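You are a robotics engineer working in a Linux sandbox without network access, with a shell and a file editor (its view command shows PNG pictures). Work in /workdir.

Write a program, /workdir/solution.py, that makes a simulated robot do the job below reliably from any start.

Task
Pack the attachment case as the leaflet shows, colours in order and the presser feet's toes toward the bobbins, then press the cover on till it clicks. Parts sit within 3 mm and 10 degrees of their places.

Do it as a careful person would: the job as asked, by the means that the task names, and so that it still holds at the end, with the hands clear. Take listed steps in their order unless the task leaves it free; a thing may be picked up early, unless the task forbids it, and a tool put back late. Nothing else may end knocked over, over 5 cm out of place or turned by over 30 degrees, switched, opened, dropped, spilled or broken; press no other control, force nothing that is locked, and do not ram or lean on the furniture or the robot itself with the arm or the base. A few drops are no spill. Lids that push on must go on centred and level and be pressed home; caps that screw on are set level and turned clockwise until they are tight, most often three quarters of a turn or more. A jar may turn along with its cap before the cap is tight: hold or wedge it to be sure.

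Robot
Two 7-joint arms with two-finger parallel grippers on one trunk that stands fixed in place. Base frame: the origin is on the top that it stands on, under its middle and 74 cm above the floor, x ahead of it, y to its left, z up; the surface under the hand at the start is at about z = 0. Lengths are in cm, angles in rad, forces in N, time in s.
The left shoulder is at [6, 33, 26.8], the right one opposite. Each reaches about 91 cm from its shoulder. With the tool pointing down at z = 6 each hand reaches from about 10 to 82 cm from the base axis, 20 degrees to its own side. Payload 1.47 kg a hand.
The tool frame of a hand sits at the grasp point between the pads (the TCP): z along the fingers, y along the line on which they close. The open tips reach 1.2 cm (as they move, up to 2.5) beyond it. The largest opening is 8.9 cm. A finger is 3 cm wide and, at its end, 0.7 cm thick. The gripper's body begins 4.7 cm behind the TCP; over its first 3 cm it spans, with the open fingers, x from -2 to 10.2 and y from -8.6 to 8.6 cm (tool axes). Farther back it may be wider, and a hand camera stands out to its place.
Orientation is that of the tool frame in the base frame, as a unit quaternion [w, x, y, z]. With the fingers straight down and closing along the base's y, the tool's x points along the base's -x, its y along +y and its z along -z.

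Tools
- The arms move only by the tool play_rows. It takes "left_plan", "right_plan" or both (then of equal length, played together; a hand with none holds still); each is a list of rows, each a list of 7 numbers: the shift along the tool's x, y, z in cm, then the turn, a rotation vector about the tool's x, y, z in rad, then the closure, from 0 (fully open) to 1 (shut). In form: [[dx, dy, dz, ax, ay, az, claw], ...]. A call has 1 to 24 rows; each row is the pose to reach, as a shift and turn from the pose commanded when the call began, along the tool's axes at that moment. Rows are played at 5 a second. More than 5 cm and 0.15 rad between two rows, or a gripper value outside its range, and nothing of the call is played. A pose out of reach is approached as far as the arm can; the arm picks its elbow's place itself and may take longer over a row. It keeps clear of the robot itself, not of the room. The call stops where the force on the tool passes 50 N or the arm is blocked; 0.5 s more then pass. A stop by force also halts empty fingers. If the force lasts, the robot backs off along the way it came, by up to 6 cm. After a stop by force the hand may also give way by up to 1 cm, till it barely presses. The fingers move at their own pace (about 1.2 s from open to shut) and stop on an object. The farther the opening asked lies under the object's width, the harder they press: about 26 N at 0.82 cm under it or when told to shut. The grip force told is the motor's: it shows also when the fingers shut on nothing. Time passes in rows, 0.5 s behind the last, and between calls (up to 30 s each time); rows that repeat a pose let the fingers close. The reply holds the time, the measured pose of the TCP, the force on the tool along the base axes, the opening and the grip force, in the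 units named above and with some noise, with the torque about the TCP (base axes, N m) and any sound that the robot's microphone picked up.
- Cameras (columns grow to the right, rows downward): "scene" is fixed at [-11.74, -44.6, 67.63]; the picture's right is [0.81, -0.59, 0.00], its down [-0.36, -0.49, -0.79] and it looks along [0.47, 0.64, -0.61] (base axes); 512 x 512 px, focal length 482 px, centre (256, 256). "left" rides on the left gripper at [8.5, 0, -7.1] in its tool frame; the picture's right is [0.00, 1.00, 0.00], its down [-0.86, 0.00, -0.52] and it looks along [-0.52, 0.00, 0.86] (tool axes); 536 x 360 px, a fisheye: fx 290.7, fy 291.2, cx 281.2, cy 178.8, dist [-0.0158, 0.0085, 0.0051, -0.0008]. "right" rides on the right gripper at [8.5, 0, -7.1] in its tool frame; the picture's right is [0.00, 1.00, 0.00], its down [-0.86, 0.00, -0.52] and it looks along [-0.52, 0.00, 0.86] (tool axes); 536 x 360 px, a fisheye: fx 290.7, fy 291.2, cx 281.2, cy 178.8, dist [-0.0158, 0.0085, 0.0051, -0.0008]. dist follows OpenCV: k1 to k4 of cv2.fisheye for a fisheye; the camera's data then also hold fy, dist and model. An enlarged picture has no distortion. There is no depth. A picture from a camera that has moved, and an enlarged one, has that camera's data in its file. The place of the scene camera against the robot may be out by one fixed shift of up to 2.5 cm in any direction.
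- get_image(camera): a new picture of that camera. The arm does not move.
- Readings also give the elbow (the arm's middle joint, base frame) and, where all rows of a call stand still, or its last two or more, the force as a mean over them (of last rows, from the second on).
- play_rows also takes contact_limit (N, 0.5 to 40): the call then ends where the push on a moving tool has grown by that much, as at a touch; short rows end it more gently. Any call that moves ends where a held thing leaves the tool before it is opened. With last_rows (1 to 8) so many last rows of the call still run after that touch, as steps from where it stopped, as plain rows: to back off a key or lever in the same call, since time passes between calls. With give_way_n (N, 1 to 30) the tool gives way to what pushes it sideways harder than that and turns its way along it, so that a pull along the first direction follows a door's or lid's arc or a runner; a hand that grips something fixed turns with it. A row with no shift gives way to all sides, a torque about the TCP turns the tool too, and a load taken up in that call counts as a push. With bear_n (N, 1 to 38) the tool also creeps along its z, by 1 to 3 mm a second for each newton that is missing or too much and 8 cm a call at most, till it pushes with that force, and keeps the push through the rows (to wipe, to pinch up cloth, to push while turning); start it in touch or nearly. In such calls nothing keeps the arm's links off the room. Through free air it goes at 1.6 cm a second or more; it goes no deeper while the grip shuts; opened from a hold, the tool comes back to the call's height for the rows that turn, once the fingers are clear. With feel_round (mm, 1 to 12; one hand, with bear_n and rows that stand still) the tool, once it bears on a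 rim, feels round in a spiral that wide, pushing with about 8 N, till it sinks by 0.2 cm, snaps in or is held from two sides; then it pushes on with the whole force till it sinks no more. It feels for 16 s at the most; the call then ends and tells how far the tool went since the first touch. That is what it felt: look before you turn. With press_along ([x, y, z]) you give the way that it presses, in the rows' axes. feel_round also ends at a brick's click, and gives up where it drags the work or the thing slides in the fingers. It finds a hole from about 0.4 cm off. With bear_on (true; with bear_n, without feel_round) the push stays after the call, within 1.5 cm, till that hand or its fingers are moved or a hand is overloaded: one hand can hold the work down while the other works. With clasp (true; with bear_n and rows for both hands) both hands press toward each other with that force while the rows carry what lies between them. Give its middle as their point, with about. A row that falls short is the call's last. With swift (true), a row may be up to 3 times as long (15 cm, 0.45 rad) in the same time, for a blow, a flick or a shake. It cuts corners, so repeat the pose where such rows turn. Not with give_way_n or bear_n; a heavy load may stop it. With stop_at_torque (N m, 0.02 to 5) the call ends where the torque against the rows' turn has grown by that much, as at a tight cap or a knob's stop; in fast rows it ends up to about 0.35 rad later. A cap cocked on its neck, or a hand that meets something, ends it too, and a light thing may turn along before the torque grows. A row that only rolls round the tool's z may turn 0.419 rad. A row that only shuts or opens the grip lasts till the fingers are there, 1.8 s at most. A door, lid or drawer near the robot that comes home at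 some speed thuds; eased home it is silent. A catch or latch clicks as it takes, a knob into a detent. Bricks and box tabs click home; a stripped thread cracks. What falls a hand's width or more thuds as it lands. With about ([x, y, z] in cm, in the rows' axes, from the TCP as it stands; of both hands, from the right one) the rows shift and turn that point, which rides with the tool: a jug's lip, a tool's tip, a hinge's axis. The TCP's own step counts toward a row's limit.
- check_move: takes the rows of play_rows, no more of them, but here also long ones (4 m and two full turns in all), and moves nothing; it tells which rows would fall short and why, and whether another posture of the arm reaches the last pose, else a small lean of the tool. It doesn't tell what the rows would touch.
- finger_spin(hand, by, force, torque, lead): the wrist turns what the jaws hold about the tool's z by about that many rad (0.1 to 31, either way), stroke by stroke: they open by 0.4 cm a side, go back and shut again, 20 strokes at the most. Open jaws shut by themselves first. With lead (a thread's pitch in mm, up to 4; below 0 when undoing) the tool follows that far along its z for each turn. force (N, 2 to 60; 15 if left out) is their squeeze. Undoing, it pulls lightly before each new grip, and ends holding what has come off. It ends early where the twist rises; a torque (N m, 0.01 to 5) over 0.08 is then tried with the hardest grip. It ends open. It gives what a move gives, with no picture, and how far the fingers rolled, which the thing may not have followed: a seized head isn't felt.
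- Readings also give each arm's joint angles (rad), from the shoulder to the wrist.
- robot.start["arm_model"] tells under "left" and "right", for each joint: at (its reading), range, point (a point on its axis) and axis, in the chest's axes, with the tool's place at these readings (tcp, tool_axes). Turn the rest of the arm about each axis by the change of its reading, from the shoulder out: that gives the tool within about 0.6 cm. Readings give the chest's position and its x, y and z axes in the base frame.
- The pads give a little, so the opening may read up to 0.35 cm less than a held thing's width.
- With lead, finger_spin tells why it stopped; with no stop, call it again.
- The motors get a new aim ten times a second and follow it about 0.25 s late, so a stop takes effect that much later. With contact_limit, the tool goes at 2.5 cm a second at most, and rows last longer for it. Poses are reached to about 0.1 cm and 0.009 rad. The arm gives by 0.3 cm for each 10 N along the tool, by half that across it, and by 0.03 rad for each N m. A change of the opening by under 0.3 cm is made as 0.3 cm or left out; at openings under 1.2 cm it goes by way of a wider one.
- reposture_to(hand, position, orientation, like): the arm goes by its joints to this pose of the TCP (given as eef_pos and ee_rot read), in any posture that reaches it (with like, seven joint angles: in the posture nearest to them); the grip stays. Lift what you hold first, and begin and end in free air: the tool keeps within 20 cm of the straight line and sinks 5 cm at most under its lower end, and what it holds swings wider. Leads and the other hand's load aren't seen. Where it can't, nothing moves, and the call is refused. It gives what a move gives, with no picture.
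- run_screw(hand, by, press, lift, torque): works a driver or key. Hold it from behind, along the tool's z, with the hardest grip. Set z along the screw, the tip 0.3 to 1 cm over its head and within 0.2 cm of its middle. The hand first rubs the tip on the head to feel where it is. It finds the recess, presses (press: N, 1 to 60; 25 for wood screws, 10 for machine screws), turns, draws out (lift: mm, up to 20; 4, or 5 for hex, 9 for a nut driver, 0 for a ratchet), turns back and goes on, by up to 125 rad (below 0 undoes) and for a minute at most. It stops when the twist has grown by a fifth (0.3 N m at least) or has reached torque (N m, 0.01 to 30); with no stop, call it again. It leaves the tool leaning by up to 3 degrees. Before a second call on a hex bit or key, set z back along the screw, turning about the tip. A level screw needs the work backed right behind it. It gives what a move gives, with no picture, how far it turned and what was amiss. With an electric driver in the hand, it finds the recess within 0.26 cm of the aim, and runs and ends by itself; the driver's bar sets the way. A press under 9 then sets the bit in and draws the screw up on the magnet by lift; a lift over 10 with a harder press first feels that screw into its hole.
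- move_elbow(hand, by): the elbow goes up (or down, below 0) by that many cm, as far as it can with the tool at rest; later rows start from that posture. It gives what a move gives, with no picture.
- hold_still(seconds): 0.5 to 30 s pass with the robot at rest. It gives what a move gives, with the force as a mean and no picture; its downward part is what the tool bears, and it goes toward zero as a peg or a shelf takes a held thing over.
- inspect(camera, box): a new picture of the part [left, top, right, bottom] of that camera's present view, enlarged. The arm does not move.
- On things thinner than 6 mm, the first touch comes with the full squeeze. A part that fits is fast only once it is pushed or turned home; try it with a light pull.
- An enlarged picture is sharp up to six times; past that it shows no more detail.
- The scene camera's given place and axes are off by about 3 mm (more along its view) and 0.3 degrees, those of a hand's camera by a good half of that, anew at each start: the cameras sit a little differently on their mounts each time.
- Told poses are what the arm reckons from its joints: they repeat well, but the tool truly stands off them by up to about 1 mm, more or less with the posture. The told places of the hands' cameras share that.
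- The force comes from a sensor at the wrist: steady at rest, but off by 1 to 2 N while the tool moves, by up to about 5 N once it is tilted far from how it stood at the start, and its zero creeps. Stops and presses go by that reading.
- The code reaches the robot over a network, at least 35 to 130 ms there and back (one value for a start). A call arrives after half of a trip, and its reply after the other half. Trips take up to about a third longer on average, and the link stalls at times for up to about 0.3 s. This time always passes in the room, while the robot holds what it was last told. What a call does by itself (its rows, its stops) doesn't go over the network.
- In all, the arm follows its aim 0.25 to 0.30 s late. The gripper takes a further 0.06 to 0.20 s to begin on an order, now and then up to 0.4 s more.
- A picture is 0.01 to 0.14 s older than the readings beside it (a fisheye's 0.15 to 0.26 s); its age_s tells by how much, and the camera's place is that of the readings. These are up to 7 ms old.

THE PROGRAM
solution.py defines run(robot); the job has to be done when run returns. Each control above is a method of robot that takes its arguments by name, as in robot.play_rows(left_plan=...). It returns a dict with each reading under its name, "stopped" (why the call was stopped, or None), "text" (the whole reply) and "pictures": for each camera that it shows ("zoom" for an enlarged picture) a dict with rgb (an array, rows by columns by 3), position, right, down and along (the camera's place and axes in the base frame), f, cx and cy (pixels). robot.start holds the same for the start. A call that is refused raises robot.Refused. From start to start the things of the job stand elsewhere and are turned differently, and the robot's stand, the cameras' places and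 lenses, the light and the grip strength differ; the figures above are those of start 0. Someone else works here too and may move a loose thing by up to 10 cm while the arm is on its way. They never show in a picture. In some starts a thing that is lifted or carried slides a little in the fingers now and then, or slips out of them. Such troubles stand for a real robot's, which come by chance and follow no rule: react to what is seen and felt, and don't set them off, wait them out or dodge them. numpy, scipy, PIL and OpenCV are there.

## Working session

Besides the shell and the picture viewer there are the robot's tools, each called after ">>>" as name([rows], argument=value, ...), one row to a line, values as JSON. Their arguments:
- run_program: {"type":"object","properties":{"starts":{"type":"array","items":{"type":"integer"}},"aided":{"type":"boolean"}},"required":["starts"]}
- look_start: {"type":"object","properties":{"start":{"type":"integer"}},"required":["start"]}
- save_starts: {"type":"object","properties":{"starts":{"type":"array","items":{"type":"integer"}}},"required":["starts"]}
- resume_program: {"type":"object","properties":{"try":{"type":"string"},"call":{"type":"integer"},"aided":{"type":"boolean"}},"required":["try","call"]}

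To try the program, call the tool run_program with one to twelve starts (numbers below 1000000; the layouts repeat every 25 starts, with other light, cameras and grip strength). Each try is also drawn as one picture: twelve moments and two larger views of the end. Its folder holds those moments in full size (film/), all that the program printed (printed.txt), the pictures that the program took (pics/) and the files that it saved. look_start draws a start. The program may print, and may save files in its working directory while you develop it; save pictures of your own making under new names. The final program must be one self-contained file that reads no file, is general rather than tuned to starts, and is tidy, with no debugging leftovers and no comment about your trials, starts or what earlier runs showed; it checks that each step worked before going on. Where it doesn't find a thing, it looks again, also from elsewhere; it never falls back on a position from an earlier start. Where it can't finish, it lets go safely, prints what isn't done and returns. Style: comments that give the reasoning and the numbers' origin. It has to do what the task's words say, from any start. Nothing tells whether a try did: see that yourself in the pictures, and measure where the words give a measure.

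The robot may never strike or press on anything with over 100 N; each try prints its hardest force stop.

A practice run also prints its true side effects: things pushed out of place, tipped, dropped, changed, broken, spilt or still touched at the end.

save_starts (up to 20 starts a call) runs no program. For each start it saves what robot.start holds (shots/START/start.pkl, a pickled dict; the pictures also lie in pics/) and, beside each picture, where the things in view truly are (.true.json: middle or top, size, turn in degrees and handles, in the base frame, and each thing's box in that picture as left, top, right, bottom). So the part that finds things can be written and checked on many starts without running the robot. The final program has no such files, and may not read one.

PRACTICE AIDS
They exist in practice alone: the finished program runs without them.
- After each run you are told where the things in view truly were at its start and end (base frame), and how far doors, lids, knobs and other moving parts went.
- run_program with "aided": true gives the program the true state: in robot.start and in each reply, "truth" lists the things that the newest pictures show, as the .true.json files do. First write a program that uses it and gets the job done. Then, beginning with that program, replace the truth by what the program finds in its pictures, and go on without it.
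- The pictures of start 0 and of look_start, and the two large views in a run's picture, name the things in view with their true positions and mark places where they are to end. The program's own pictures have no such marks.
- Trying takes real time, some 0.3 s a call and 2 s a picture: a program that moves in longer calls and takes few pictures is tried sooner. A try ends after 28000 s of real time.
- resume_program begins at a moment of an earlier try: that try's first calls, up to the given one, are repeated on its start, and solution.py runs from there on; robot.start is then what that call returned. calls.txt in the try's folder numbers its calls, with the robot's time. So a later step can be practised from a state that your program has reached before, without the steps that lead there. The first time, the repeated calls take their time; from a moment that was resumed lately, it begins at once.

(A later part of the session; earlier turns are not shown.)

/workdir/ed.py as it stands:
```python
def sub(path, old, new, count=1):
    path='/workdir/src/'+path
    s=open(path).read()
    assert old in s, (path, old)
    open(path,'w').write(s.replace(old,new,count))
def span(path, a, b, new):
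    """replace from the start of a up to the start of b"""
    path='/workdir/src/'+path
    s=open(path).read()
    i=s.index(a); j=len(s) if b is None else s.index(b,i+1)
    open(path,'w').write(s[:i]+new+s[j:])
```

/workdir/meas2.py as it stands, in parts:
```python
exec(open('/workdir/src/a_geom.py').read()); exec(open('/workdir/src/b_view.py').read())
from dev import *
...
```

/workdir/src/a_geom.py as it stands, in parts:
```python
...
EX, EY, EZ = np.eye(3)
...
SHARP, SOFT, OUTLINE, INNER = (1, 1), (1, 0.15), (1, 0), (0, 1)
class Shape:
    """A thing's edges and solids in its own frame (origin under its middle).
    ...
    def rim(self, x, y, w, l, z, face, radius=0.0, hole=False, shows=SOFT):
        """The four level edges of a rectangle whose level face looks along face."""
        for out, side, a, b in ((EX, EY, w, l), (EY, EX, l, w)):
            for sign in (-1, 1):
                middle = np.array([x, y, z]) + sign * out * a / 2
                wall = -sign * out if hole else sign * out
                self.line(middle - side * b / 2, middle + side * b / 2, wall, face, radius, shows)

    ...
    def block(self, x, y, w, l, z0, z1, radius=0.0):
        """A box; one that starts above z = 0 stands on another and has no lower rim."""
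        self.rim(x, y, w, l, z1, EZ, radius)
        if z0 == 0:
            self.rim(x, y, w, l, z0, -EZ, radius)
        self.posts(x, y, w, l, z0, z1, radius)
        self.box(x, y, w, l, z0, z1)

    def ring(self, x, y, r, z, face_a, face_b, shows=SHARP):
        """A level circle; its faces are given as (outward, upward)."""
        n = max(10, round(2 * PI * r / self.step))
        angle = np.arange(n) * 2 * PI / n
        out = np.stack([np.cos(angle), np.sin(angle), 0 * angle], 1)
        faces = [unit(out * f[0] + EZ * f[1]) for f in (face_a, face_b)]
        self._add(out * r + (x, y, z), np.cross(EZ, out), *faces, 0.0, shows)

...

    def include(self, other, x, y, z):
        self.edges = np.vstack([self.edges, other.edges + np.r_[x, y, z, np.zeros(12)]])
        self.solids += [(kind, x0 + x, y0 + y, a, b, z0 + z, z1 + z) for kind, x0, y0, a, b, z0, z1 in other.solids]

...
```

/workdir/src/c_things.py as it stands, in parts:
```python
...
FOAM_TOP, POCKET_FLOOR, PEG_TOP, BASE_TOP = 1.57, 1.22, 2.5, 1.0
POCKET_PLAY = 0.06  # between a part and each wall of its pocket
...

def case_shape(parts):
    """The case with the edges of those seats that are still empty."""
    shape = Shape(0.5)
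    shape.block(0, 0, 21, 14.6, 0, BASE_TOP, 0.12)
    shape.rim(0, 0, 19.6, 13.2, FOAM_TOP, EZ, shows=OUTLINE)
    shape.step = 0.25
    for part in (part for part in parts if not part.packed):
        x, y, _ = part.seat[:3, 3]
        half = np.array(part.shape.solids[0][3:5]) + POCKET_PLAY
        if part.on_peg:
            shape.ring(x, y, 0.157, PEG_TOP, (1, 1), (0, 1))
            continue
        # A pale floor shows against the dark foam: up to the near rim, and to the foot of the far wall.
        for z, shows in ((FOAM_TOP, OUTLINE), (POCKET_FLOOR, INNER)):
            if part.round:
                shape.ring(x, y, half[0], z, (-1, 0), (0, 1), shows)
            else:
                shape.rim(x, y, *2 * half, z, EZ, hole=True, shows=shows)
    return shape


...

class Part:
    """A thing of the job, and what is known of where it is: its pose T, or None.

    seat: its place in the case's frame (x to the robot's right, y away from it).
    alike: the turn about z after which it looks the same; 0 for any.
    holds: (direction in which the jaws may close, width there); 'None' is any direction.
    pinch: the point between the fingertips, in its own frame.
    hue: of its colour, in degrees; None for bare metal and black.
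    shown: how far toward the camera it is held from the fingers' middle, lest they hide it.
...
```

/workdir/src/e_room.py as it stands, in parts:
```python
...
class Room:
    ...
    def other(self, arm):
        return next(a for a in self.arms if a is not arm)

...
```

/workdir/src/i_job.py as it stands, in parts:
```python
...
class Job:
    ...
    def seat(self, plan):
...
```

```bash
cd /workdir && cat src/i_job.py src/z_debug.py
```

```text
# ----------------------------------------------------------------------------
# The job
# ----------------------------------------------------------------------------

SQUEEZE = 0.8  # asked under a part's width, this gives the full 26 N
PATIENCE = 12  # steps for one thing; one that lands upside down after a slip takes about six


class Job:
    def __init__(self, robot):
        self.arms = [Arm(robot, name) for name in ("left", "right")]
        _ST["arms"] = self.arms  # DBG
        self.scout = Scout(self.arms)
        self.room, self.planner = self.scout.room, Planner(self.scout)
        self.parts, self.cover, self.case = self.scout.parts, self.scout.cover, self.scout.case
        self.load = None  # the plan whose part is in the hand
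        self.reviewed = False

    def begin(self):
        tag("start")  # DBG
        for arm in self.arms:
            self.room.take_in(Chart(arm.view(arm.robot.start["pictures"][arm.name])))
            arm.go(shifted(arm.T, (HIGH - arm.T[2, 3]) * EZ), 4.5)
        self.scout.survey()

    def work(self):
        """Takes step after step, each chosen from what is known by then."""
        while (thing := self.next_thing()) is not None:
            thing.steps += 1
            try:
                self.step(thing)
            except Mishap as trouble:
                print(f"{thing.name}: {trouble}")
                log("MISHAP", thing.name, trouble)  # DBG
                self.recover(thing)

    def next_thing(self):
        due = [part for part in self.parts if not part.packed] or [self.cover]
        if self.case.T is None:
            due = [self.case]
        return next((thing for thing in due if not thing.packed and thing.steps < PATIENCE), None)

    def step(self, thing):
        log("==", thing.name, thing.T is not None and thing.place.round(2))  # DBG
        if thing.T is None:
            self.look_for(thing)
        elif thing is self.cover and self.scout.covered():
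            self.shift_cover()
        elif thing is self.cover and not self.reviewed:
            self.scout.review()
            self.reviewed = all(part.packed for part in self.parts)
        elif choice := self.planner.to_seat(thing):
            self.move(choice, self.seat)
        else:
            # No one grip does it: it lies on its side, in a tight place, or out of the packing arm's reach.
            self.move(self.planner.to_table(thing) or self.make_room(thing), self.set_down)

    def look_for(self, thing):
        if not self.scout.search(thing):
            # It may have been taken for another part, so those are looked for afresh; three rounds are enough.
            for part in self.parts:
                if not part.packed and part.hue == thing.hue:
                    part.lose()
            thing.steps += PATIENCE // 3
            print(f"{thing.name}: it was not found")

    def shift_cover(self):
        """A cover that fell into its seat only needs pressing; else it is taken off, and the parts are checked anew."""
        choice = self.planner.to_table(self.cover) or self.make_room(self.cover)
        # With one side on the foam a corner is 0.57 cm up.
        if self.scout.off_seat(self.cover, self.cover.T) > 0.45:
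            self.move(choice, self.set_down)
        elif plan := self.pick(*choice):
            # The fall may have snapped it home already, so no click need come.
            self.press(plan.arm)
            self.release(plan, LOOSE, 3.5)
            self.cover.packed = True

    def make_room(self, part):
        for neighbour in self.planner.in_the_way(part):
            if choice := self.planner.to_table(neighbour):
                return choice
        part.lose()
        raise Mishap("no arm can take it where it lies")

    def recover(self, thing):
        """Empties the hand, and looks whether things round the thing are still as they were."""
        self.reviewed = False
        try:
            if self.load:
                self.put_away(self.load)
            if thing.T is not None:
                for arm in islice(self.scout.visit(self.scout.around(thing.place * (1, 1, 0), 30)), 1):
                    self.scout.look_round(arm, [])
        except Mishap as trouble:
            print(f"{thing.name}: {trouble}")
            log("MISHAP in recovery", thing.name, trouble)  # DBG

    # --- taking, carrying and setting down

    def move(self, choice, let_go):
        plan = self.pick(*choice)
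        if plan:
            self.bring(plan)
            let_go(plan)

    def pick(self, plan, way):
        """Takes hold of the part; returns the plan with the grip as it came out, or None to plan anew."""
        arm, part, grip, _ = plan
        arm.asked = min(grip.width + grip.spare, OPEN)
        arm.sweep(way)
        arm.raise_elbow()
        before, T = part.T, self.scout.see_again(arm, part)
        if T is None:
            part.lose()
            raise Mishap("it is not where it was")
        part.T, take = T, T @ grip.tool
        if norm(turn_of(inverse(before) @ T)) > 0.35 or self.planner.crowding(take, arm.asked, [part]) == np.inf:
            log("replan")  # DBG
            return None
        part.failed.append(take)
        arm.go(backed(take, HOVER - 1))
        if arm.feel(take, 0.5, 5):
            arm.go(backed(take, HOVER))
            raise Mishap("the fingers met something on their way down")
        arm.set_gap(grip.width - SQUEEZE)
        log("gripped", arm.gap, (inverse(take) @ arm.T)[:3, 3], arm.force)  # DBG
        # The pads give, so the opening reads about 1 mm under the width.
        if abs(arm.gap + 0.1 - grip.width) > 0.4:
            self.release(plan, grip.spare, HOVER)
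            part.lose()
            raise Mishap("the jaws did not close on it as they should")
        part.failed.pop()
        part.packed = False
        self.reviewed &= part is self.cover
        # The jaws have drawn it to their middle, and square if they close on flat sides.
        tool = grip.tool @ pose((inverse(take) @ arm.T)[:3, 3] * (1, 0, 1))
        self.load = plan._replace(grip=grip._replace(tool=tool))
        return self.load

    def loaded(self, move, *arguments):
        """Makes a move, and goes on only if the jaws are still held apart by their load."""
        arm, part, grip, _ = self.load
        try:
            return move(*arguments)
        finally:
            part.T = arm.T @ inverse(grip.tool)
            if arm.gap < grip.width - 0.6 or "left the tool" in (arm.stopped or ""):
                log("DROP", part.name, part.place, arm.gap)  # DBG
                self.load = None
                part.lose()
                arm.set_gap(grip.width + LOOSE)
                raise Mishap("it slipped out of the fingers")

    def bring(self, plan):
        way = self.planner.carry(plan, plan.arm.T, plan.arm.joints)
        if way is None:
            plan.part.failed.append(plan.arm.T)
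            raise Mishap("no way was found to carry it")
        log("carry", len(way), "top %.1f" % (max(T[2, 3] for T in way) - plan.arm.T[2, 3]))  # DBG
        self.loaded(plan.arm.sweep, way)

    def release(self, plan, spare, back):
        self.load = None
        plan.arm.set_gap(plan.grip.width + spare)
        plan.arm.go(backed(plan.arm.T, back), 1.2)

    def set_down(self, plan):
        arm, part, grip, goal = plan
        self.loaded(arm.feel, shifted(goal @ grip.tool, -0.3 * EZ), 0.2, 3)
        log("set down", (part.T - goal)[:3, 3], "lean %.2f" % lean_of(part.T), "fall %.2f" % part.body.lowest(part.T))  # DBG
        if part.standing and abs(part.body.lowest(part.T)) < 0.3:
            part.T = upright(*part.T[:2, 3], 0, yaw_of(part.T))
        else:
            part.lose()
        self.release(plan, SPARES[0], HOVER)

    def put_away(self, plan):
        """Sets the load down on a free place or, if there is no way to one, on what is under it."""
        arm, part, grip, _ = plan
        places = self.planner.free_places(arm, part) if self.case.T is not None else []
        for _, away in sorted(self.planner.gives(arm, part, grip, self.planner.table_goals(arm, part, grip, places)), key=first):
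            if way := self.planner.carry(away, arm.T, arm.joints):
                self.loaded(arm.sweep, way)
                self.set_down(away)
                break
        else:
            self.loaded(arm.feel, shifted(arm.T, -part.body.lowest(part.T) * EZ), 0.3, 3)
            self.release(plan, LOOSE, HOVER)
        # It may have sat otherwise in the fingers than was thought.
        part.lose()

    # --- into the seat

    def seat(self, plan):
        arm, part, grip, goal = plan
        on_case = inverse(self.case.T) @ self.scout.seat_for(part, goal)
        # How far above its seat a thing meets the peg's tip, the pocket's rim or, for the cover, the foam's edge.
        rim = (PEG_TOP if part.on_peg else FOAM_TOP) - part.seat[2, 3]
        nudge = 0.15 if part is self.cover else POCKET_PLAY
        # The arm's scatter alone lands it on the rim now and then; only later tries assume that the look is off.
        for x, y in ((0, 0), (0, 0), (-1, 0), (1, 0), (0, -1), (0, 1)):
            held = self.look_at_seat(plan._replace(goal=self.case.T @ on_case))
            target = self.case.T @ on_case @ inverse(held) @ pose((x * nudge, y * nudge, 0))
            if part is self.cover:
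                # It is put in line while its rim is still above the oil bottle's tip.
                self.loaded(arm.go, shifted(target, 4.8 * EZ))
            self.loaded(arm.go, shifted(target, (rim + 0.3) * EZ))
            arm.heard = ""
            self.loaded(arm.feel, shifted(target, -0.4 * EZ), 0.1, 2.5)
            short = arm.T[2, 3] - target[2, 3]
            log("probe", part.name, "short %.2f" % short, "side", (arm.T - target)[:2, 3], arm.force)  # DBG
            # On a rim it stops 3.5 mm short or more. The cover rests on its catch, 2 mm short.
            if short < 0.3 and self.press(arm) if part is self.cover else short < 0.17:
                break
            self.loaded(arm.go, self.planner.over(plan._replace(goal=self.case.T @ on_case)), 1.0)
        else:
            raise Mishap("it does not go into its seat")
        part.T = self.case.T @ on_case
        self.release(plan, LOOSE, 3.5)
        if part is self.cover:
            part.packed = True
            return
        tag(("after", part.name, part.T))  # DBG
        if not self.scout.in_seat(part, [self.scout.screened(arm.zoom(part.place, 3.5), part, part.place)]):
            self.scout.study(part)

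    def look_at_seat(self, plan):
        """Finds the case, and the load's pose in the tool frame, from one stand: so the arm's errors cancel."""
        arm, part, grip, goal = plan
        tag(("seat", part.name, inverse(grip.tool)))  # DBG
        view = arm.zoom(goal[:3, 3], 14 if part is self.cover else 8)
        view.screens.append((part.shape, part.T))
        if not self.scout.fit_case(view, self.case.T, 0.45, covered=part is self.cover):
            self.loaded(arm.go, shifted(arm.T, 12 * EZ))
            if not self.scout.find_case(arm, arm.look()):
                self.case.lose()
            raise Mishap("the case is not where it was")
        tag(("held", part.name, inverse(grip.tool)))  # DBG
        if part is not self.cover:
            view = arm.zoom(part.place, 3)
        del view.screens[1:]
        tips = arm.T @ pose((0, 0, tip_reach(grip.width)))
        spin = 0.1 if part.round and part.alike else 0.004
        # As gripped it can only be off along the pads. Slid in them it may also be lower, or tipped;
        # one picture tells that less well, so it has to fit clearly better.
        fits = [(0.03, fit(part.shape, shifted(part.T, tips[:3, 0] * x), [view], (0.15, 0.08, 0.01, 0.004, 0.006, spin), 0.08, tips))
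                for x in (0, -0.12, 0.12)]
        fits += [(0, fit(part.shape, shifted(part.T, -z * EZ), [view], (0.4, 0.08, 0.4, 0.004, 0.15, spin), 0.1, tips))
                 for z in (0, 0.2, 0.45)]
        score, T = max(((bonus + support(part.shape, T, view), T) for bonus, T in fits), key=first)
        D = inverse(tips) @ T @ inverse(part.T) @ tips  # DBG
        log("held fit", view.n, "%.2f" % score, D[:3, 3], turn_of(D))  # DBG
        if score < 0.5 or lean_of(T) > 0.15:
            raise Mishap("it has turned in the fingers")
        return inverse(arm.T) @ T

    def press(self, arm):
        """Presses until the catch clicks; with the 5 N that the arm's lag adds, the second try reaches 45 N."""
        for newtons in (28, 40):
            # The arm gives by 0.3 cm for each 10 N, and the fingers slide until their tips bear on the top.
            arm.feel(shifted(arm.T, -1.9 * EZ), 0.1, newtons)
            log("press", newtons, arm.T[:3, 3], arm.force, arm.heard, arm.stopped)  # DBG
            if "snap" in arm.heard or "click" in arm.heard:
                return True
        return False

    def finish(self):
        """Lets go of what is held, and takes both hands up and aside."""
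        for arm in self.arms:
            try:
                if self.load:
                    self.put_away(self.load)
                self.room.rise(arm)
                self.room.park(arm)
            except Mishap as trouble:
                print(f"{arm.name} arm: {trouble}")


def run(robot):
    job = Job(robot)
    try:
        job.begin()
        job.work()
    except Mishap as trouble:
        print("Given up:", trouble)
    job.finish()
    undone = [part.name for part in job.parts if not part.packed] + ["cover"] * (not job.cover.packed)
    print("Not done: " + ", ".join(undone) if undone else "All parts are packed, and the cover has clicked home.")


import pickle as _pk
_LF = open("log.txt", "w"); _PF = open("z.pkl", "wb"); _ST = {"tag": "", "n": 0, "arms": []}
np.set_printoptions(suppress=True, linewidth=200, precision=3)
def log(*a):
    print("%6.1f" % max([x.time for x in _ST["arms"]] + [0]), *a, file=_LF, flush=True)
def tag(t): _ST["tag"] = t
def keep(arm, view):
    p = {k: v for k, v in view.data.items() if k != "rgb"}
    p.update(png=cv2.imencode(".png", view.data["rgb"])[1], tag=_ST["tag"], T=arm.T, mount=arm.mount, gap=arm.gap, arm=arm.name, q=arm.joints, n=_ST["n"], time=arm.time)
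    view.n = _ST["n"]; _ST["n"] += 1
    _pk.dump(p, _PF); _PF.flush()
```

```bash
cd /workdir && cat t_case.py lib.py ex/cover.py; ls ex runs
```

```text
from lib import *
parts=job_parts()
for p in parts:p.packed=True
S0=case_shape(parts)
def withparts(w):
    S=case_shape(parts); n=len(S.edges)
    for p in parts: S.include(p.shape,*p.seat[:3,3])
    S.edges[n:,13:]*=w; S.box(0,0,19.6,13.2,0,FOAM_TOP); return S
def ref(shape,rough,view,spread):
    poses=[rough@pose(turn=a*EZ) for a in np.linspace(-.06,.06,5)]
    fits=[fit(shape,T,[view],spread,0.25) for T in [rough]+[T for _,T in scan(shape,poses,view,1.2,0.15)[:2]]]
    return max(((support(shape,T,view),T) for T in fits),key=first)
loose=(0.5,0.5,0.4,0.01,0.01,0.03); tight=(0.5,0.5,0.01,0.0005,0.0005,0.03)
sets=[('022_start4',(4,9,13,18,19,24,29,35,41,49,56,71,79,84),(31,18.5)),('020_start21',(96,98,99,102,110,125),(36.04,-16.5)),('020_start0',(116,118),(36.03,23.5)),('020_start4',(89,90,91,92,93,94,96),(31,18.5))]
data=[]
for run,ids,c in sets:
    P=pics(run); data+=[(P[i],c) for i in ids]; del P
for name,S,sp,scr in (('old',S0,loose,1),('old tight',S0,tight,1),('parts .3',withparts(.3),loose,0),('parts .3 tight',withparts(.3),tight,0),('parts .15 tight',withparts(.15),tight,0)):
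    E=[]
    for p,c in data:
        V=pv(p); R=upright(*c,0,-PI/2)
        if scr: V.screens+=[(q.body,R@q.seat) for q in parts]
        s,T=ref(S,R,V,sp); E.append([s,*(T-R)[:3,3],*turn_of(inverse(R)@T)*10])
    E=np.array(E); print(name,'min',E[:,0].min().round(2),'med',np.median(E[:,0]).round(2),'rms',np.sqrt((E[:,1:]**2).mean(0)),'max',abs(E[:,1:]).max(0)); print('   cover:',E[[15,16,17,18,19,21,28],:3].round(2).tolist())
import os
os.environ["OMP_NUM_THREADS"]=os.environ["OPENBLAS_NUM_THREADS"]="1"
import glob
for f in sorted(glob.glob('/workdir/src/[a-y]_*.py')): exec(compile(open(f).read(),f,'exec'))
from dev import load,truth,montage,pickle,json
_a=0.5428
M0=pose((8.5,0,-7.1));M0[:3,:3]=np.array([[0,1,0],[-np.cos(_a),0,-np.sin(_a)],[-np.sin(_a),0,np.cos(_a)]]).T
def mkview(p,fix=np.eye(4)):
    T=pose(p['tp']);T[:3,:3]=p['tR']
    V=View(p,T@M0@fix,[(gripper_shape(p.get('gap',8.9)),T)]);V.tool=T
    return V
def draw(V,items,gain=1.4):
    im=np.clip(V.image*gain,0,255).astype(np.uint8).copy()
    for S,T in items:
        P,uv,n,w=V.edges_of(S,T)
        if not len(P): continue
        sl=np.hypot(1.0,0.015*V.scale_at(T[:3,3]));o,st=V.nearest_edges(uv,n,sl);g=st*np.exp(-(o/sl)**2/2)
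        for (u,v),a,b in zip(uv,g,w): cv2.circle(im,(int(u*16+.5),int(v*16+.5)),20 if b>.3 else 10,(255,0,0) if a<.3 else (0,255,255),-1,cv2.LINE_AA,4)
    return im
def pics(run):
    out=[];f=open(f'/workdir/runs/{run}/z.pkl','rb')
    while True:
        try:p=pickle.load(f)
        except EOFError:break
        p['rgb']=cv2.imdecode(p.pop('png'),1);out.append(p)
    return out
def pv(p,mount=None):
    V=View(p,p['T']@(p['mount'] if mount is None else mount),[(gripper_shape(p['gap']),p['T'])]);V.tool=p['T'];return V
def log(*a):pass
def tag(*a):pass
np.set_printoptions(suppress=True,linewidth=200,precision=3)
class FakeRobot:
    def __init__(s,n): s.start=load(n)
_ST={'arms':[]}

import traceback
class Proxy:
    def __init__(s, robot, start): s._r, s.start = robot, start
    def __getattr__(s, k): return getattr(s._r, k)
def resumed(robot, run, n):
    """A job in the state after the survey of an earlier try."""
    st = _pk.load(open("/workdir/shots/%d/start.pkl" % n, "rb"))
    job = Job(Proxy(robot, st)); sc = job.scout
    f = open("/workdir/runs/%s/z.pkl" % run, "rb"); k = 0; charts = []
    while True:
        try: p = _pk.load(f)
        except EOFError: break
        a = job.arms[p["arm"] == "right"]; a.mount = p["mount"]; a.calibrated = a.calibrated or abs(p["mount"] - MOUNT).max() > 0
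        if p["tag"] in ("survey", "start") and k < 6:
            p["rgb"] = cv2.imdecode(p["png"], 1)
            if p["rgb"].shape[0] == 360:
                k += 1; charts.append(Chart(View(p, p["T"] @ p["mount"], [(gripper_shape(p["gap"]), p["T"])]))); job.room.take_in(charts[-1])
    r = robot.hold_still(seconds=0.5)
    for a in job.arms: a.read(r); a.asked = a.gap
    sc.untouched = False
    return job, charts
def finish_setup(job, charts):
    pts = charts[0].points
    score, T = spot_leaflet(charts[2:], (job.room.within_walls(pts) > 0) & (norm(pts - job.case.place) < 45))
    job.room.leaflet = [(leaflet_body(), T)]
    job.room.bare |= heights_of(job.room.fixed() + job.room.loose(), 7) > 0
    job.room.mark_clutter()
DROPS = [(-12, -2, 5.0, 0.5), (-3, 4, 5.0, 0.2), (-15.5, -3, 5.0, 0.0), (1.0, -6, 5.0, -0.3), (0.6, 0.5, 4.6, 0.0), (0, 0, 3.0, 0)]
def run(robot):
    job, charts = resumed(robot, "020_start4", 4)
    sc = job.scout
    for p in job.parts: p.packed, p.merit = True, 1.0
    sc.set_case(upright(31.0, 18.5, 0, -PI / 2))
    job.cover.T, job.cover.merit = upright(30.44, 47.4, 0, 0.738), 1.0
    finish_setup(job, charts); job.arms[1].parked = True; job.reviewed = True
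    seat = job.seat
    def dropping(plan):
        if plan.part is not job.cover or not DROPS: return seat(plan)
        x, y, z, yaw = DROPS.pop(0); arm = plan.arm
        if z < 4:
            held = job.look_at_seat(plan); T = sc.seat_for(job.cover, plan.goal) @ inverse(held)
            arm.go(shifted(T, 4.8 * EZ)); arm.go(shifted(T, z * EZ))
        else:
            T = job.case.T @ upright(x, y, 1 + z, yaw) @ inverse(job.case.T) @ (sc.seat_for(job.cover, plan.goal) @ pose((0, 0, -1))) @ plan.grip.tool
            arm.go(T)
        job.cover.T = arm.T @ inverse(plan.grip.tool); arm.set_gap(3.0)
        arm.go(shifted(arm.T, np.array([0, 0, 1.0])))
        log("INJECT", x, y, z, yaw, job.cover.T[:3, 3], [(t["centre"], t.get("yaw"), t.get("tilt")) for t in robot.get_image(camera="scene").get("truth", []) if "cover" in t["name"]])
        job.load = None; job.cover.lose()
        for t in job.room.things: t.steps = 0
        raise Mishap("injected")
    job.seat = dropping
    try: job.work()
    except Exception: log(traceback.format_exc())
    job.finish()
ex:
base.py
cover.py
drops.py
e1.py
e2.py
e3.py
e4.py
e5.py
e6.py
e7.py
s1.py
s2.py
stat.py
track.py

runs:
003_start7
004_start7
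005_start0
006_start11
006_start20
006_start8
007_start0
008_start0
009_start0
010_start0
011_start0
012_start0
012_start21
012_start3
013_start12
013_start14
013_start17
013_start19
013_start21
013_start24
013_start6
013_start8
014_start0
015_start1
015_start2
015_start3
015_start4
016_start10
016_start13
016_start16
016_start18
016_start2
016_start5
017_start1
017_start2
018_start2
019_start2
020_start0
020_start14
020_start21
020_start4
022_start4
```

```bash
cd /workdir && cat sim.py dev.py; cat t_tumble.py | head -60
```

```text
"""Kinematic stand-in for the robot, with true poses for perception: checks the planner on all layouts."""
from lib import *
import lib, sys, time, traceback
LOG=[]
def _log(*a): LOG.append(' '.join(str(x) for x in a))
lib.log=_log; lib.keep=lambda *a:None
class Ref(Exception): pass
class Dummy: n=0; screens=[]
class Sim:
    Refused=Ref
    def __init__(s,n,rng,slip):
        s.start=load(n); s.rng=rng; s.slip=slip; s.t=0; s.hits=[]; s.drops=0
        tr=truth(n); s.parts=job_parts(); s.cover=job_cover(); s.case=job_case(s.parts)
        P=lambda t: upright(*t['centre'][:2],0,np.radians(t['yaw']))
        by=lambda k:[t for t in tr if t['name'].endswith(k)]
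        s.case.T=P(by('attachment case')[0]) if by('attachment case') else upright(26,{6:8.5,12:13.5}[n%25],0,-PI/2)
        c=s.case.T[:3,3]
        s.cover.T=P(by('cover')[0]) if by('cover') else upright(c[0]-8,c[1]+31,0,-1.5)
        pools={k:[t for t in by(k) if norm(np.array(t['centre'])-c)<70] for k in('plastic bobbin','bobbin case','pack','zip foot','gliding foot','hemming foot','oil bottle','seam guide')}
        for p in s.parts:
            k='plastic bobbin' if p.on_peg else 'pack' if p.lettered else p.name
            p.T=P(pools[k].pop(0)) if pools[k] else None
        for p in s.parts:
            while p.T is None:
                T=upright(c[0]+rng.uniform(-5,10),c[1]+rng.uniform(-45,-20),0,rng.uniform(-3,3))
                if all(q.T is None or norm((q.T-T)[:3,3])>6 for q in s.parts): p.T=T
        lf=by('case leaflet'); s.leaf=P(lf[0])@pose((0,-9.75,0)) if lf else upright(c[0]+16,c[1],0,-PI/2)
        s.low,s.high=np.array([-np.inf,c[1]-98]),c[:2]+(36,62.5)
        s.things=[s.case,s.cover,*s.parts]
        s.arms={k:Arm(s,k) for k in('left','right')}; s.held=None
        for a in s.arms.values(): a.limits=np.array(s.start['arm_model'][a.name]['range']).T+np.array([[-1],[1]])*OFF_STOPS*0.9; a.T=a.chain(a.joints)[0]
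        s.stand=stand_shape(); s.leafb=leaflet_body(); s.maxj3=0
    def reply(s,stopped=None,heard=None):
        r=dict(stopped=stopped,heard=heard,time=s.t,text='every row is in reach')
        for k,a in s.arms.items():
            q=Rotation.from_matrix(a.T[:3,:3]).as_quat()
            r.update({k+'_eef_pos':a.T[:3,3],k+'_ee_rot':q[[3,0,1,2]],k+'_joint angles':a.joints,k+'_finger_gap':a.gap,k+'_contact_force':np.zeros(3)})
        return r
    def floor(s,p):
        l=apply(inverse(s.case.T),p.place)
        if not within(l[0],l[1],21,14.6): return 0
        return p.seat[2,3] if norm(l[:2]-p.seat[:2,3])<0.2 and lean_of(p.T)<0.1 else FOAM_TOP
    def settle(s,p,tumble=False):
        m=p.place
        for k in range(200):
            if tumble and p is not s.cover:
                st=stances(p,False); S=upright(0,0,0,s.rng.uniform(-PI,PI))@st[s.rng.integers(min(len(st),6))]; at=m+s.rng.normal(0,2.5,3)
            else:
                at=m; d=-p.T[2,:3]; lim=0.7 if not p.on_peg else 1.1
                if p.on_peg and d[2]>0: p.T=turned(p.T,m,PI*p.T[:3,0]); d=-p.T[2,:3]
                e=ConvexHull(p.body.hull).equations[:,:3]; best=-EZ if lean_of(p.T)<lim else e[(e@d).argmax()]
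                w=p.T[:3,:3]@best; S=turned(p.T,m,unit(np.cross(w,-EZ)+1e-9)*np.arccos(np.clip(-w[2],-1,1)))
                if tumble: at=m+s.rng.normal(0,0.3*k,3)
            p.T=shifted(S,at-apply(S,p.middle)); p.T=shifted(p.T,(s.floor(p)-p.body.lowest(p.T))*EZ)
            pts=apply(p.T,p.body.skin(0.3))
            if not tumble or (p.place[0]>5 and all(b.distance(apply(inverse(T),pts)).min()>-0.02 for b,T in [(q.body,q.T) for q in s.things if q is not p]+[(s.leafb,s.leaf),(s.stand,np.eye(4))])): break
        if tumble: _log('SIMDROP',p.name,p.place,'lean %.2f'%lean_of(p.T),'floor',s.floor(p))
    def play_rows(s,contact_limit=None,**pl):
        (k,rows),=pl.items(); a=s.arms[k[:-5]]; T0=a.T; assert len(rows)<=24; last=np.eye(4)
        for r in rows:
            st=pose(r[:3],r[3:6]); assert norm((st-last)[:3,3])<=5 and norm(turn_of(inverse(last)@st))<=0.15; last=st
            T=T0@st; q=a.solve(a.joints,T,12); s.t+=0.2
            if q is None: s.hits.append('IK '+a.name); _log('IKFAIL',a.joints,(T-a.T)[:3,3]); return s.reply()
            a.joints=q; a.T=T; want=OPEN*(1-r[6]); s.maxj3=max(s.maxj3,abs(q[2]))
            if s.held and s.held[0] is a:
                _,p,rel=s.held; p.T=T@rel
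                if want>a.gap: s.held=None; s.settle(p)
                elif contact_limit and min(p.body.lowest(p.T)-s.floor(p),gripper_shape(a.gap).lowest(T))<=0.02: return s.reply('as was asked','snap' if contact_limit>10 else None)
                elif not contact_limit and p.body.lowest(p.T)>1.9 and s.rng.random()<s.slip/25 and s.drops<4:
                    s.held=None; s.drops+=1; s.settle(p,True); a.gap=want; return s.reply('the held thing left the tool')
            if not(s.held and s.held[0] is a):
                for p in s.things[1:]:
                    if want<a.gap and norm(p.place-T[:3,3])<5:
                        l=apply(inverse(T@pose((0,0,tip_reach(want+0.8))))@p.T,p.body.skin(0.15)); l=l[(abs(l[:,0])<1.5)&(l[:,2]<0)&(abs(l[:,1])<a.gap/2)]
                        if len(l) and np.ptp(l[:,1])>want: s.held=(a,p,inverse(T)@p.T); want=np.ptp(l[:,1])-0.1; break
                a.gap=want
            pts=apply(T,hand_points(round(a.gap,1),1.0)); mine=s.held[1] if s.held else None
            if pts[:,2].min()<-0.25: s.hits.append('table')
            for name,b,B in [(q.name,q.body,q.T) for q in s.things if q is not mine]+[('leaflet',s.leafb,s.leaf),('stand',s.stand,np.eye(4))]:
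                l=apply(inverse(B),pts); lo,hi=b.bounds; l=l[((l>lo)&(l<hi)).all(1)]
                if len(l) and b.distance(l).min()<-0.1: s.hits.append(name); _log('HIT',name)
        return s.reply()
    def check_move(s,**pl): return s.reply()
    def move_elbow(s,hand,by):
        a=s.arms[hand]; q=a.posture(a.T)
        if q is not None: a.joints=q
        return s.reply()
def patch(sim):
    true=lambda sc,t: sim.things[sc.room.things.index(t)]
    Arm.zoom=lambda *a: Dummy()
    Scout.screened=lambda s,v,*a:v
    def begin(job):
        sc=job.scout
        for a in job.arms: a.read(sim.reply()); a.go(shifted(a.T,(HIGH-a.T[2,3])*EZ),4.5)
        for t in sc.room.things: t.T,t.merit=true(sc,t).T,1.0
        r=sc.room; r.low,r.high,r.leaflet=sim.low,sim.high,[(leaflet_body(),sim.leaf)]; r.bare[:]=True; sc.untouched=False
    Job.begin=begin
    def take_in(sc,arm,zoomed):
        V=View(sim.start['pictures'][arm.name],arm.T@MOUNT,[(gripper_shape(arm.gap),arm.T),(sim.leafb,sim.leaf)])
        for t in sc.missing():
            if V.sees(true(sc,t).place[None])[0]: t.T,t.merit=true(sc,t).T,(0.5 if t in sc.parts else 1)
    Scout.take_in=take_in; Room.mark_clutter=lambda s:None
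    def seated(sc,part,T): return norm(apply(T, part.shape.hull) - apply(sc.seat_for(part, T), part.shape.hull)).max() < 0.2
    Scout.seated=seated
    def in_seat(sc,p,v,least=0):
        p.packed=bool(sc.seated(p,true(sc,p).T)); return p.packed
    Scout.in_seat=in_seat
    def study(sc,p):
        n=len(list(islice(sc.visit(sc.around(p.place,21)),2))); _log('study views',n)
        if n<2: sim.hits.append('views%d'%n)
        p.T,p.merit=true(sc,p).T,1.0; in_seat(sc,p,0)
    Scout.study=study
    Scout.see_again=lambda sc,arm,p:(p.aligned(true(sc,p).T,p.T) if p.standing else true(sc,p).T) if norm(true(sc,p).place-p.place)<1.5 else None
    Scout.fit_case=lambda *a:True
    def cal(sc,arm):
        n=0;way=-np.sign(arm.twist(arm.T))
        for tw,ti,d in ((-2.2,0.5,26),(-1.1,0.1,22),(0,0.5,20),(1.1,0.1,28),(2.2,0.4,23)):
            n+=any(sc.room.posture(arm,T) is not None and sc.room.travel(arm,T) for T in (arm.aimed(sc.case.place,way*tw,t,d) for t in (ti,-0.15,0.9)))
        arm.calibrated=True
        if n<4: sim.hits.append('cal%d'%n)
    Scout.calibrate=cal
    Job.look_at_seat=lambda job,plan: inverse(plan.grip.tool)
def trial(n,seed,slip):
    LOG.clear(); sim=Sim(n,np.random.default_rng(seed),slip); patch(sim); t=time.process_time()
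    lib.print=_log
    job=Job(sim); lib._ST['arms']=[]
    try: job.begin(); job.work(); job.finish()
    except BaseException: _log(traceback.format_exc()); print(traceback.format_exc()[-600:])
    bad=[t.name for t,u in zip(job.room.things[1:],sim.things[1:]) if not(t.packed and job.scout.seated(t,u.T))]
    open('v/sim_%d_%d.txt'%(n,seed),'w').write('\n'.join(LOG))
    opts=[l for l in LOG if l.startswith('option')]
    print(n,seed,'BAD '+str(bad) if bad else 'ok','t %d cpu %d'%(sim.t,time.process_time()-t),'steps',sum(t.steps for t in job.room.things),'max',max(t.steps for t in job.room.things),'drops',sim.drops,'puts',sum(l.startswith('set down') for l in LOG),'failopt',sum(l.endswith('None') for l in opts),'parks',sum(l.startswith('parked') for l in LOG),'j3 %.1f'%sim.maxj3,'top',max(float(l.split()[-1]) for l in LOG if l.startswith('carry')),'mis',sum(l.startswith('MISHAP') for l in LOG),set(sim.hits) or '',flush=True)
if __name__=='__main__':
    slip=float(sys.argv[1]); seed=int(sys.argv[2])
    for n in sys.argv[3:]: trial(int(n),seed,slip)
import pickle,json,numpy as np,cv2
def load(s): return pickle.load(open(f'/workdir/shots/{s}/start.pkl','rb'))
def truth(s):
    T={}
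    for c in ['scene','left','right']:
        for t in json.load(open(f'/workdir/shots/{s}/pics/000_{c}.true.json'))['things']:
            T[(t['name'],tuple(t['centre']))]=t
    return list(T.values())
def project(p,X):
    X=np.asarray(X,float)
    d=X-np.asarray(p['position'])
    x=d@np.asarray(p['right']);y=d@np.asarray(p['down']);z=d@np.asarray(p['along'])
    if p.get('model')=='fisheye':
        r=np.hypot(x,y)+1e-12; th=np.arctan2(r,z); k=p['dist']; t2=th*th
        td=th*(1+t2*(k[0]+t2*(k[1]+t2*(k[2]+t2*k[3]))))
        return np.stack([p['cx']+p['f']*td*x/r,p['cy']+p['fy']*td*y/r],-1)
    return np.stack([p['cx']+p['f']*x/z,p['cy']+p.get('fy',p['f'])*y/z],-1)
def sample(p,X):
    uv=project(p,X).astype(np.float32)
    return cv2.remap(p['rgb'],uv[...,0],uv[...,1],cv2.INTER_CUBIC)
def readpic(path):
    p=json.load(open(path.replace('.png','.json')))
    p={k:(np.array(v) if isinstance(v,list) else v) for k,v in p.items()}
    p['rgb']=cv2.imread(path)[...,::-1].copy()
    return p
def montage(ims,cols,path,size=None):
    if size: ims=[cv2.resize(i,size,interpolation=cv2.INTER_AREA) for i in ims]
    h=max(i.shape[0] for i in ims);w=max(i.shape[1] for i in ims)
    rows=(len(ims)+cols-1)//cols
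    m=np.zeros((rows*h,cols*w,3),np.uint8)
    for k,i in enumerate(ims):
        if i.ndim==2: i=np.dstack([i]*3)
        m[k//cols*h:k//cols*h+i.shape[0],k%cols*w:k%cols*w+i.shape[1]]=i
    cv2.imwrite(path,m[...,::-1])
from lib import *
from scipy.spatial import ConvexHull
import time,sys
def lowest(shape,T): return apply(T,np.vstack(list(shape.corners())))[:,2].min()
def stances(part, leaning):
    points = np.vstack(list(part.shape.corners()))
    hull = ConvexHull(points)
    a,b,c = np.moveaxis(points[hull.simplices],1,0)
    downs = hull.equations[np.argsort(-norm(np.cross(b-a,c-a))),:3]
    if leaning:
        k=np.arange(60); z=1-(2*k+1)/60
        downs=np.vstack([downs,np.c_[np.sqrt(1-z*z)*np.cos(2.4*k),np.sqrt(1-z*z)*np.sin(2.4*k),z]])
    rnd=part.holds[0][0] is None
    if rnd: downs=np.c_[norm(downs[:,:2]),0*downs[:,0],downs[:,2]]
    elif part.alike<2*PI: downs=downs*np.where(downs[:,:1]+0.3*downs[:,1:2]<0,(-1,-1,1),1)
    kept=[]
    for d in downs:
        if all(d@o<np.cos(0.25) for o in kept): kept.append(d)
    out=[]
    for d in kept:
        T=pose(turn=unit(np.cross(d,-EZ)+1e-9*EY)*np.arccos(np.clip(-d[2],-1,1)))@pose(-part.middle)
        out.append(shifted(T,-lowest(part.shape,T)*EZ))
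    return out
def tumbled(part,view,near,floor,leaning):
    st=stances(part,leaning)
    poses=[upright(*near[:2],floor,yaw)@S for S in st for yaw in np.arange(24)*PI/12]
    best=[]
    found=scan(part.shape,poses,view,1.3,0.16)
    picked=[]
    for sc,T in found:
        if all(norm(T[:3,3]-o[:3,3])>0.3 or (norm(turn_of(inverse(o)@T))>0.4 and (part.holds[0][0] is not None or T[:3,2]@o[:3,2]<0.95)) for o in picked): picked.append(T)
        if len(picked)>=(16 if leaning else 8): break
    for T in picked:
        for reach in (0.2,0.08):
            frame=pose(apply(T,part.middle))
            T=fit(part.shape,T,view,(0.15,0.15,0.05 if floor==0 else 0.15,0.12,0.12,0.15),reach,frame)
            ray=frame[:3,3]-view.eye
            if floor==0: T=shifted(T,-ray/ray[2]*lowest(part.shape,T))
        best.append((merit(part,T,view),T))
    return len(st),sorted(best,key=lambda p:-p[0])
if __name__=='__main__':
    D=[p for p in pickle.load(open('v/fall.pkl','rb')) if p['tag'][0]=='fallen']
    parts=job_parts(); ims=[]; rng=np.random.default_rng(0)
    for i,p in enumerate(D):
        inf=p['tag'][1]; part=parts[inf['i']]; V=pv(p); tr=inf['truth']; c=np.array(tr['centre'])
        l=apply(inverse(inf['case']),c); floor=FOAM_TOP if abs(l[0])<10.5 and abs(l[1])<7.3 else 0
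        near=c+rng.uniform(-.7,.7,3)
        line=''
        for leaning in (0,1):
            t=time.time(); n,b=tumbled(part,V,near,floor,leaning); s,T=b[0]
            tilt=np.degrees(lean_of(T)); other=[x[0] for x in b if x[1][:3,2]@T[:3,2]<0.85][:1]
            line+=' | n%2d %.1fs m %.2f (2nd %.2f) tilt %3.0f d %s'%(n,time.time()-t,s,(other+[0])[0],tilt,(apply(T,np.mean(part.shape.bounds,0))-c).round(1))
        print(i,part.name[:12],tr['tilt'],floor,line,flush=True)
        ims.append(cv2.resize(draw(V,[(part.shape,T)])[90:446,90:446],(200,200),interpolation=cv2.INTER_AREA))
    montage(ims,8,'v/a.png')
```

```bash
cd /workdir && cat > tmp.py <<'EOF'
from ed import *
# --- case fit
span('c_things.py','def case_shape(parts):','class Part:','''def case_shape(parts, contents):
    """The case with the edges of those seats that are still empty and, if asked for, of the parts in the others."""
    shape = Shape(0.5)
    shape.block(0, 0, 21, 14.6, 0, BASE_TOP, 0.12)
    shape.rim(0, 0, 19.6, 13.2, FOAM_TOP, EZ, shows=OUTLINE)
    shape.step = 0.25
    for part in parts:
        x, y, z = part.seat[:3, 3]
        half = np.array(part.shape.solids[0][3:5]) + POCKET_PLAY
        if part.packed:
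            if contents:
                # Their edges are sampled three times as densely as the case's.
                shape.include(part.shape, x, y, z, 0.3)
        elif part.on_peg:
            shape.ring(x, y, 0.157, PEG_TOP, (1, 1), (0, 1))
        else:
            # A pale floor shows against the dark foam: up to the near rim, and to the foot of the far wall.
            for z, shows in ((FOAM_TOP, OUTLINE), (POCKET_FLOOR, INNER)):
                if part.round:
                    shape.ring(x, y, half[0], z, (-1, 0), (0, 1), shows)
                else:
                    shape.rim(x, y, *2 * half, z, EZ, hole=True, shows=shows)
    return shape


''')
sub('a_geom.py','''    def include(self, other, x, y, z):
        self.edges = np.vstack([self.edges, other.edges + np.r_[x, y, z, np.zeros(12)]])
''','''    def include(self, other, x, y, z, weight=1.0):
        edges = (other.edges + np.r_[x, y, z, np.zeros(12)]) * np.r_[np.ones(13), weight, weight]
        self.edges = np.vstack([self.edges, edges])
''')
EOF
python tmp.py; sed -n 1,200p runs/022_start4/log.txt | grep -n -i "orange\|study\|in seat" | cut -c1-220 | head -60
```

```text
13: 498.6 study cover [1, 2] 0.78 (array([28.955, 30.383,  1.139]), array([-0.037,  0.116,  0.993]), np.float64(1.8682735991236865))
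23: 524.8 in seat red bobbin 4 1.04 0.06
24: 524.8 in seat yellow bobbin 4 1.06 0.06
25: 524.8 in seat green bobbin 4 1.01 0.09
26: 524.8 in seat blue bobbin 4 1.02 0.12
27: 524.8 in seat zip foot 4 0.92 0.13
28: 524.8 in seat gliding foot 4 1.00 0.15
29: 524.8 in seat hemming foot 4 0.65 0.06
30: 524.8 in seat bobbin case 4 0.93 0.21
31: 524.8 in seat bobbin case 4 0.88 0.11
32: 524.8 in seat orange needle pack 4 1.07 0.17
33: 524.8 in seat purple needle pack 4 0.99 0.20
34: 524.8 in seat oil bottle 4 1.01 0.22
35: 524.8 in seat seam guide 4 0.87 0.12
53: 555.0 study cover [6, 7] 0.76 (array([34.969, 19.037,  1.376]), array([0.169, 0.052, 0.984]), np.float64(1.7695247517009423))
63: 582.7 in seat red bobbin 9 1.01 0.03
64: 582.7 in seat yellow bobbin 9 1.06 0.08
65: 582.7 in seat green bobbin 9 1.00 0.08
66: 582.7 in seat blue bobbin 9 1.02 0.12
67: 582.7 in seat zip foot 9 0.90 0.14
68: 582.7 in seat gliding foot 9 0.99 0.17
69: 582.7 in seat hemming foot 9 0.66 0.04
70: 582.7 in seat bobbin case 9 0.93 0.21
71: 582.7 in seat bobbin case 9 0.91 0.10
72: 582.7 in seat orange needle pack 9 1.07 0.17
73: 582.7 in seat purple needle pack 9 0.99 0.20
74: 582.7 in seat oil bottle 9 1.02 0.22
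75: 582.7 in seat seam guide 9 0.87 0.15
94: 608.0 study cover [11, 12] 0.77 (array([29.921, 44.162, -0.12 ]), array([ 0.005, -0.005,  1.   ]), np.float64(2.5101862770385703))
99: 618.3 in seat red bobbin 13 1.01 0.02
100: 618.3 in seat yellow bobbin 13 1.06 0.07
101: 618.3 in seat green bobbin 13 1.01 0.08
102: 618.3 in seat blue bobbin 13 1.01 0.12
103: 618.3 in seat zip foot 13 0.92 0.14
104: 618.3 in seat gliding foot 13 0.99 0.16
105: 618.3 in seat hemming foot 13 0.65 0.06
106: 618.3 in seat bobbin case 13 0.93 0.21
107: 618.3 in seat bobbin case 13 0.89 0.10
108: 618.3 in seat orange needle pack 13 1.07 0.17
109: 618.3 in seat purple needle pack 13 0.97 0.20
110: 618.3 in seat oil bottle 13 1.02 0.23
111: 618.3 in seat seam guide 13 0.87 0.15
124: 651.0 study cover [15, 16] 0.80 (array([28.88 , 33.351,  1.737]), array([-0.017,  0.161,  0.987]), np.float64(1.446940093183793))
136: 680.8 in seat red bobbin 18 1.01 0.00
137: 680.8 in seat yellow bobbin 18 1.05 0.08
138: 680.8 in seat green bobbin 18 1.02 0.08
139: 680.8 in seat blue bobbin 18 1.02 0.12
140: 680.8 in seat zip foot 18 0.89 0.14
141: 680.8 in seat gliding foot 18 0.92 0.21
142: 680.8 in seat hemming foot 18 0.69 0.05
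143: 680.8 in seat bobbin case 18 0.91 0.21
144: 680.8 in seat bobbin case 18 0.88 0.11
145: 680.8 in seat orange needle pack 18 0.97 0.41
146: 680.8 in seat purple needle pack 18 0.98 0.21
147: 680.8 in seat oil bottle 18 1.03 0.25
148: 680.8 in seat seam guide 18 0.86 0.16
151: 687.2 in seat orange needle pack 19 0.95 0.47
152: 696.1 study orange needle pack 2 0.93 at [35.214 24.832  2.199] lean 0.23 lowest 1.18
153: 696.1 in seat orange needle pack 20 0.86 0.52
154: 696.1 == orange needle pack [35.21 24.83  2.2 ]
```

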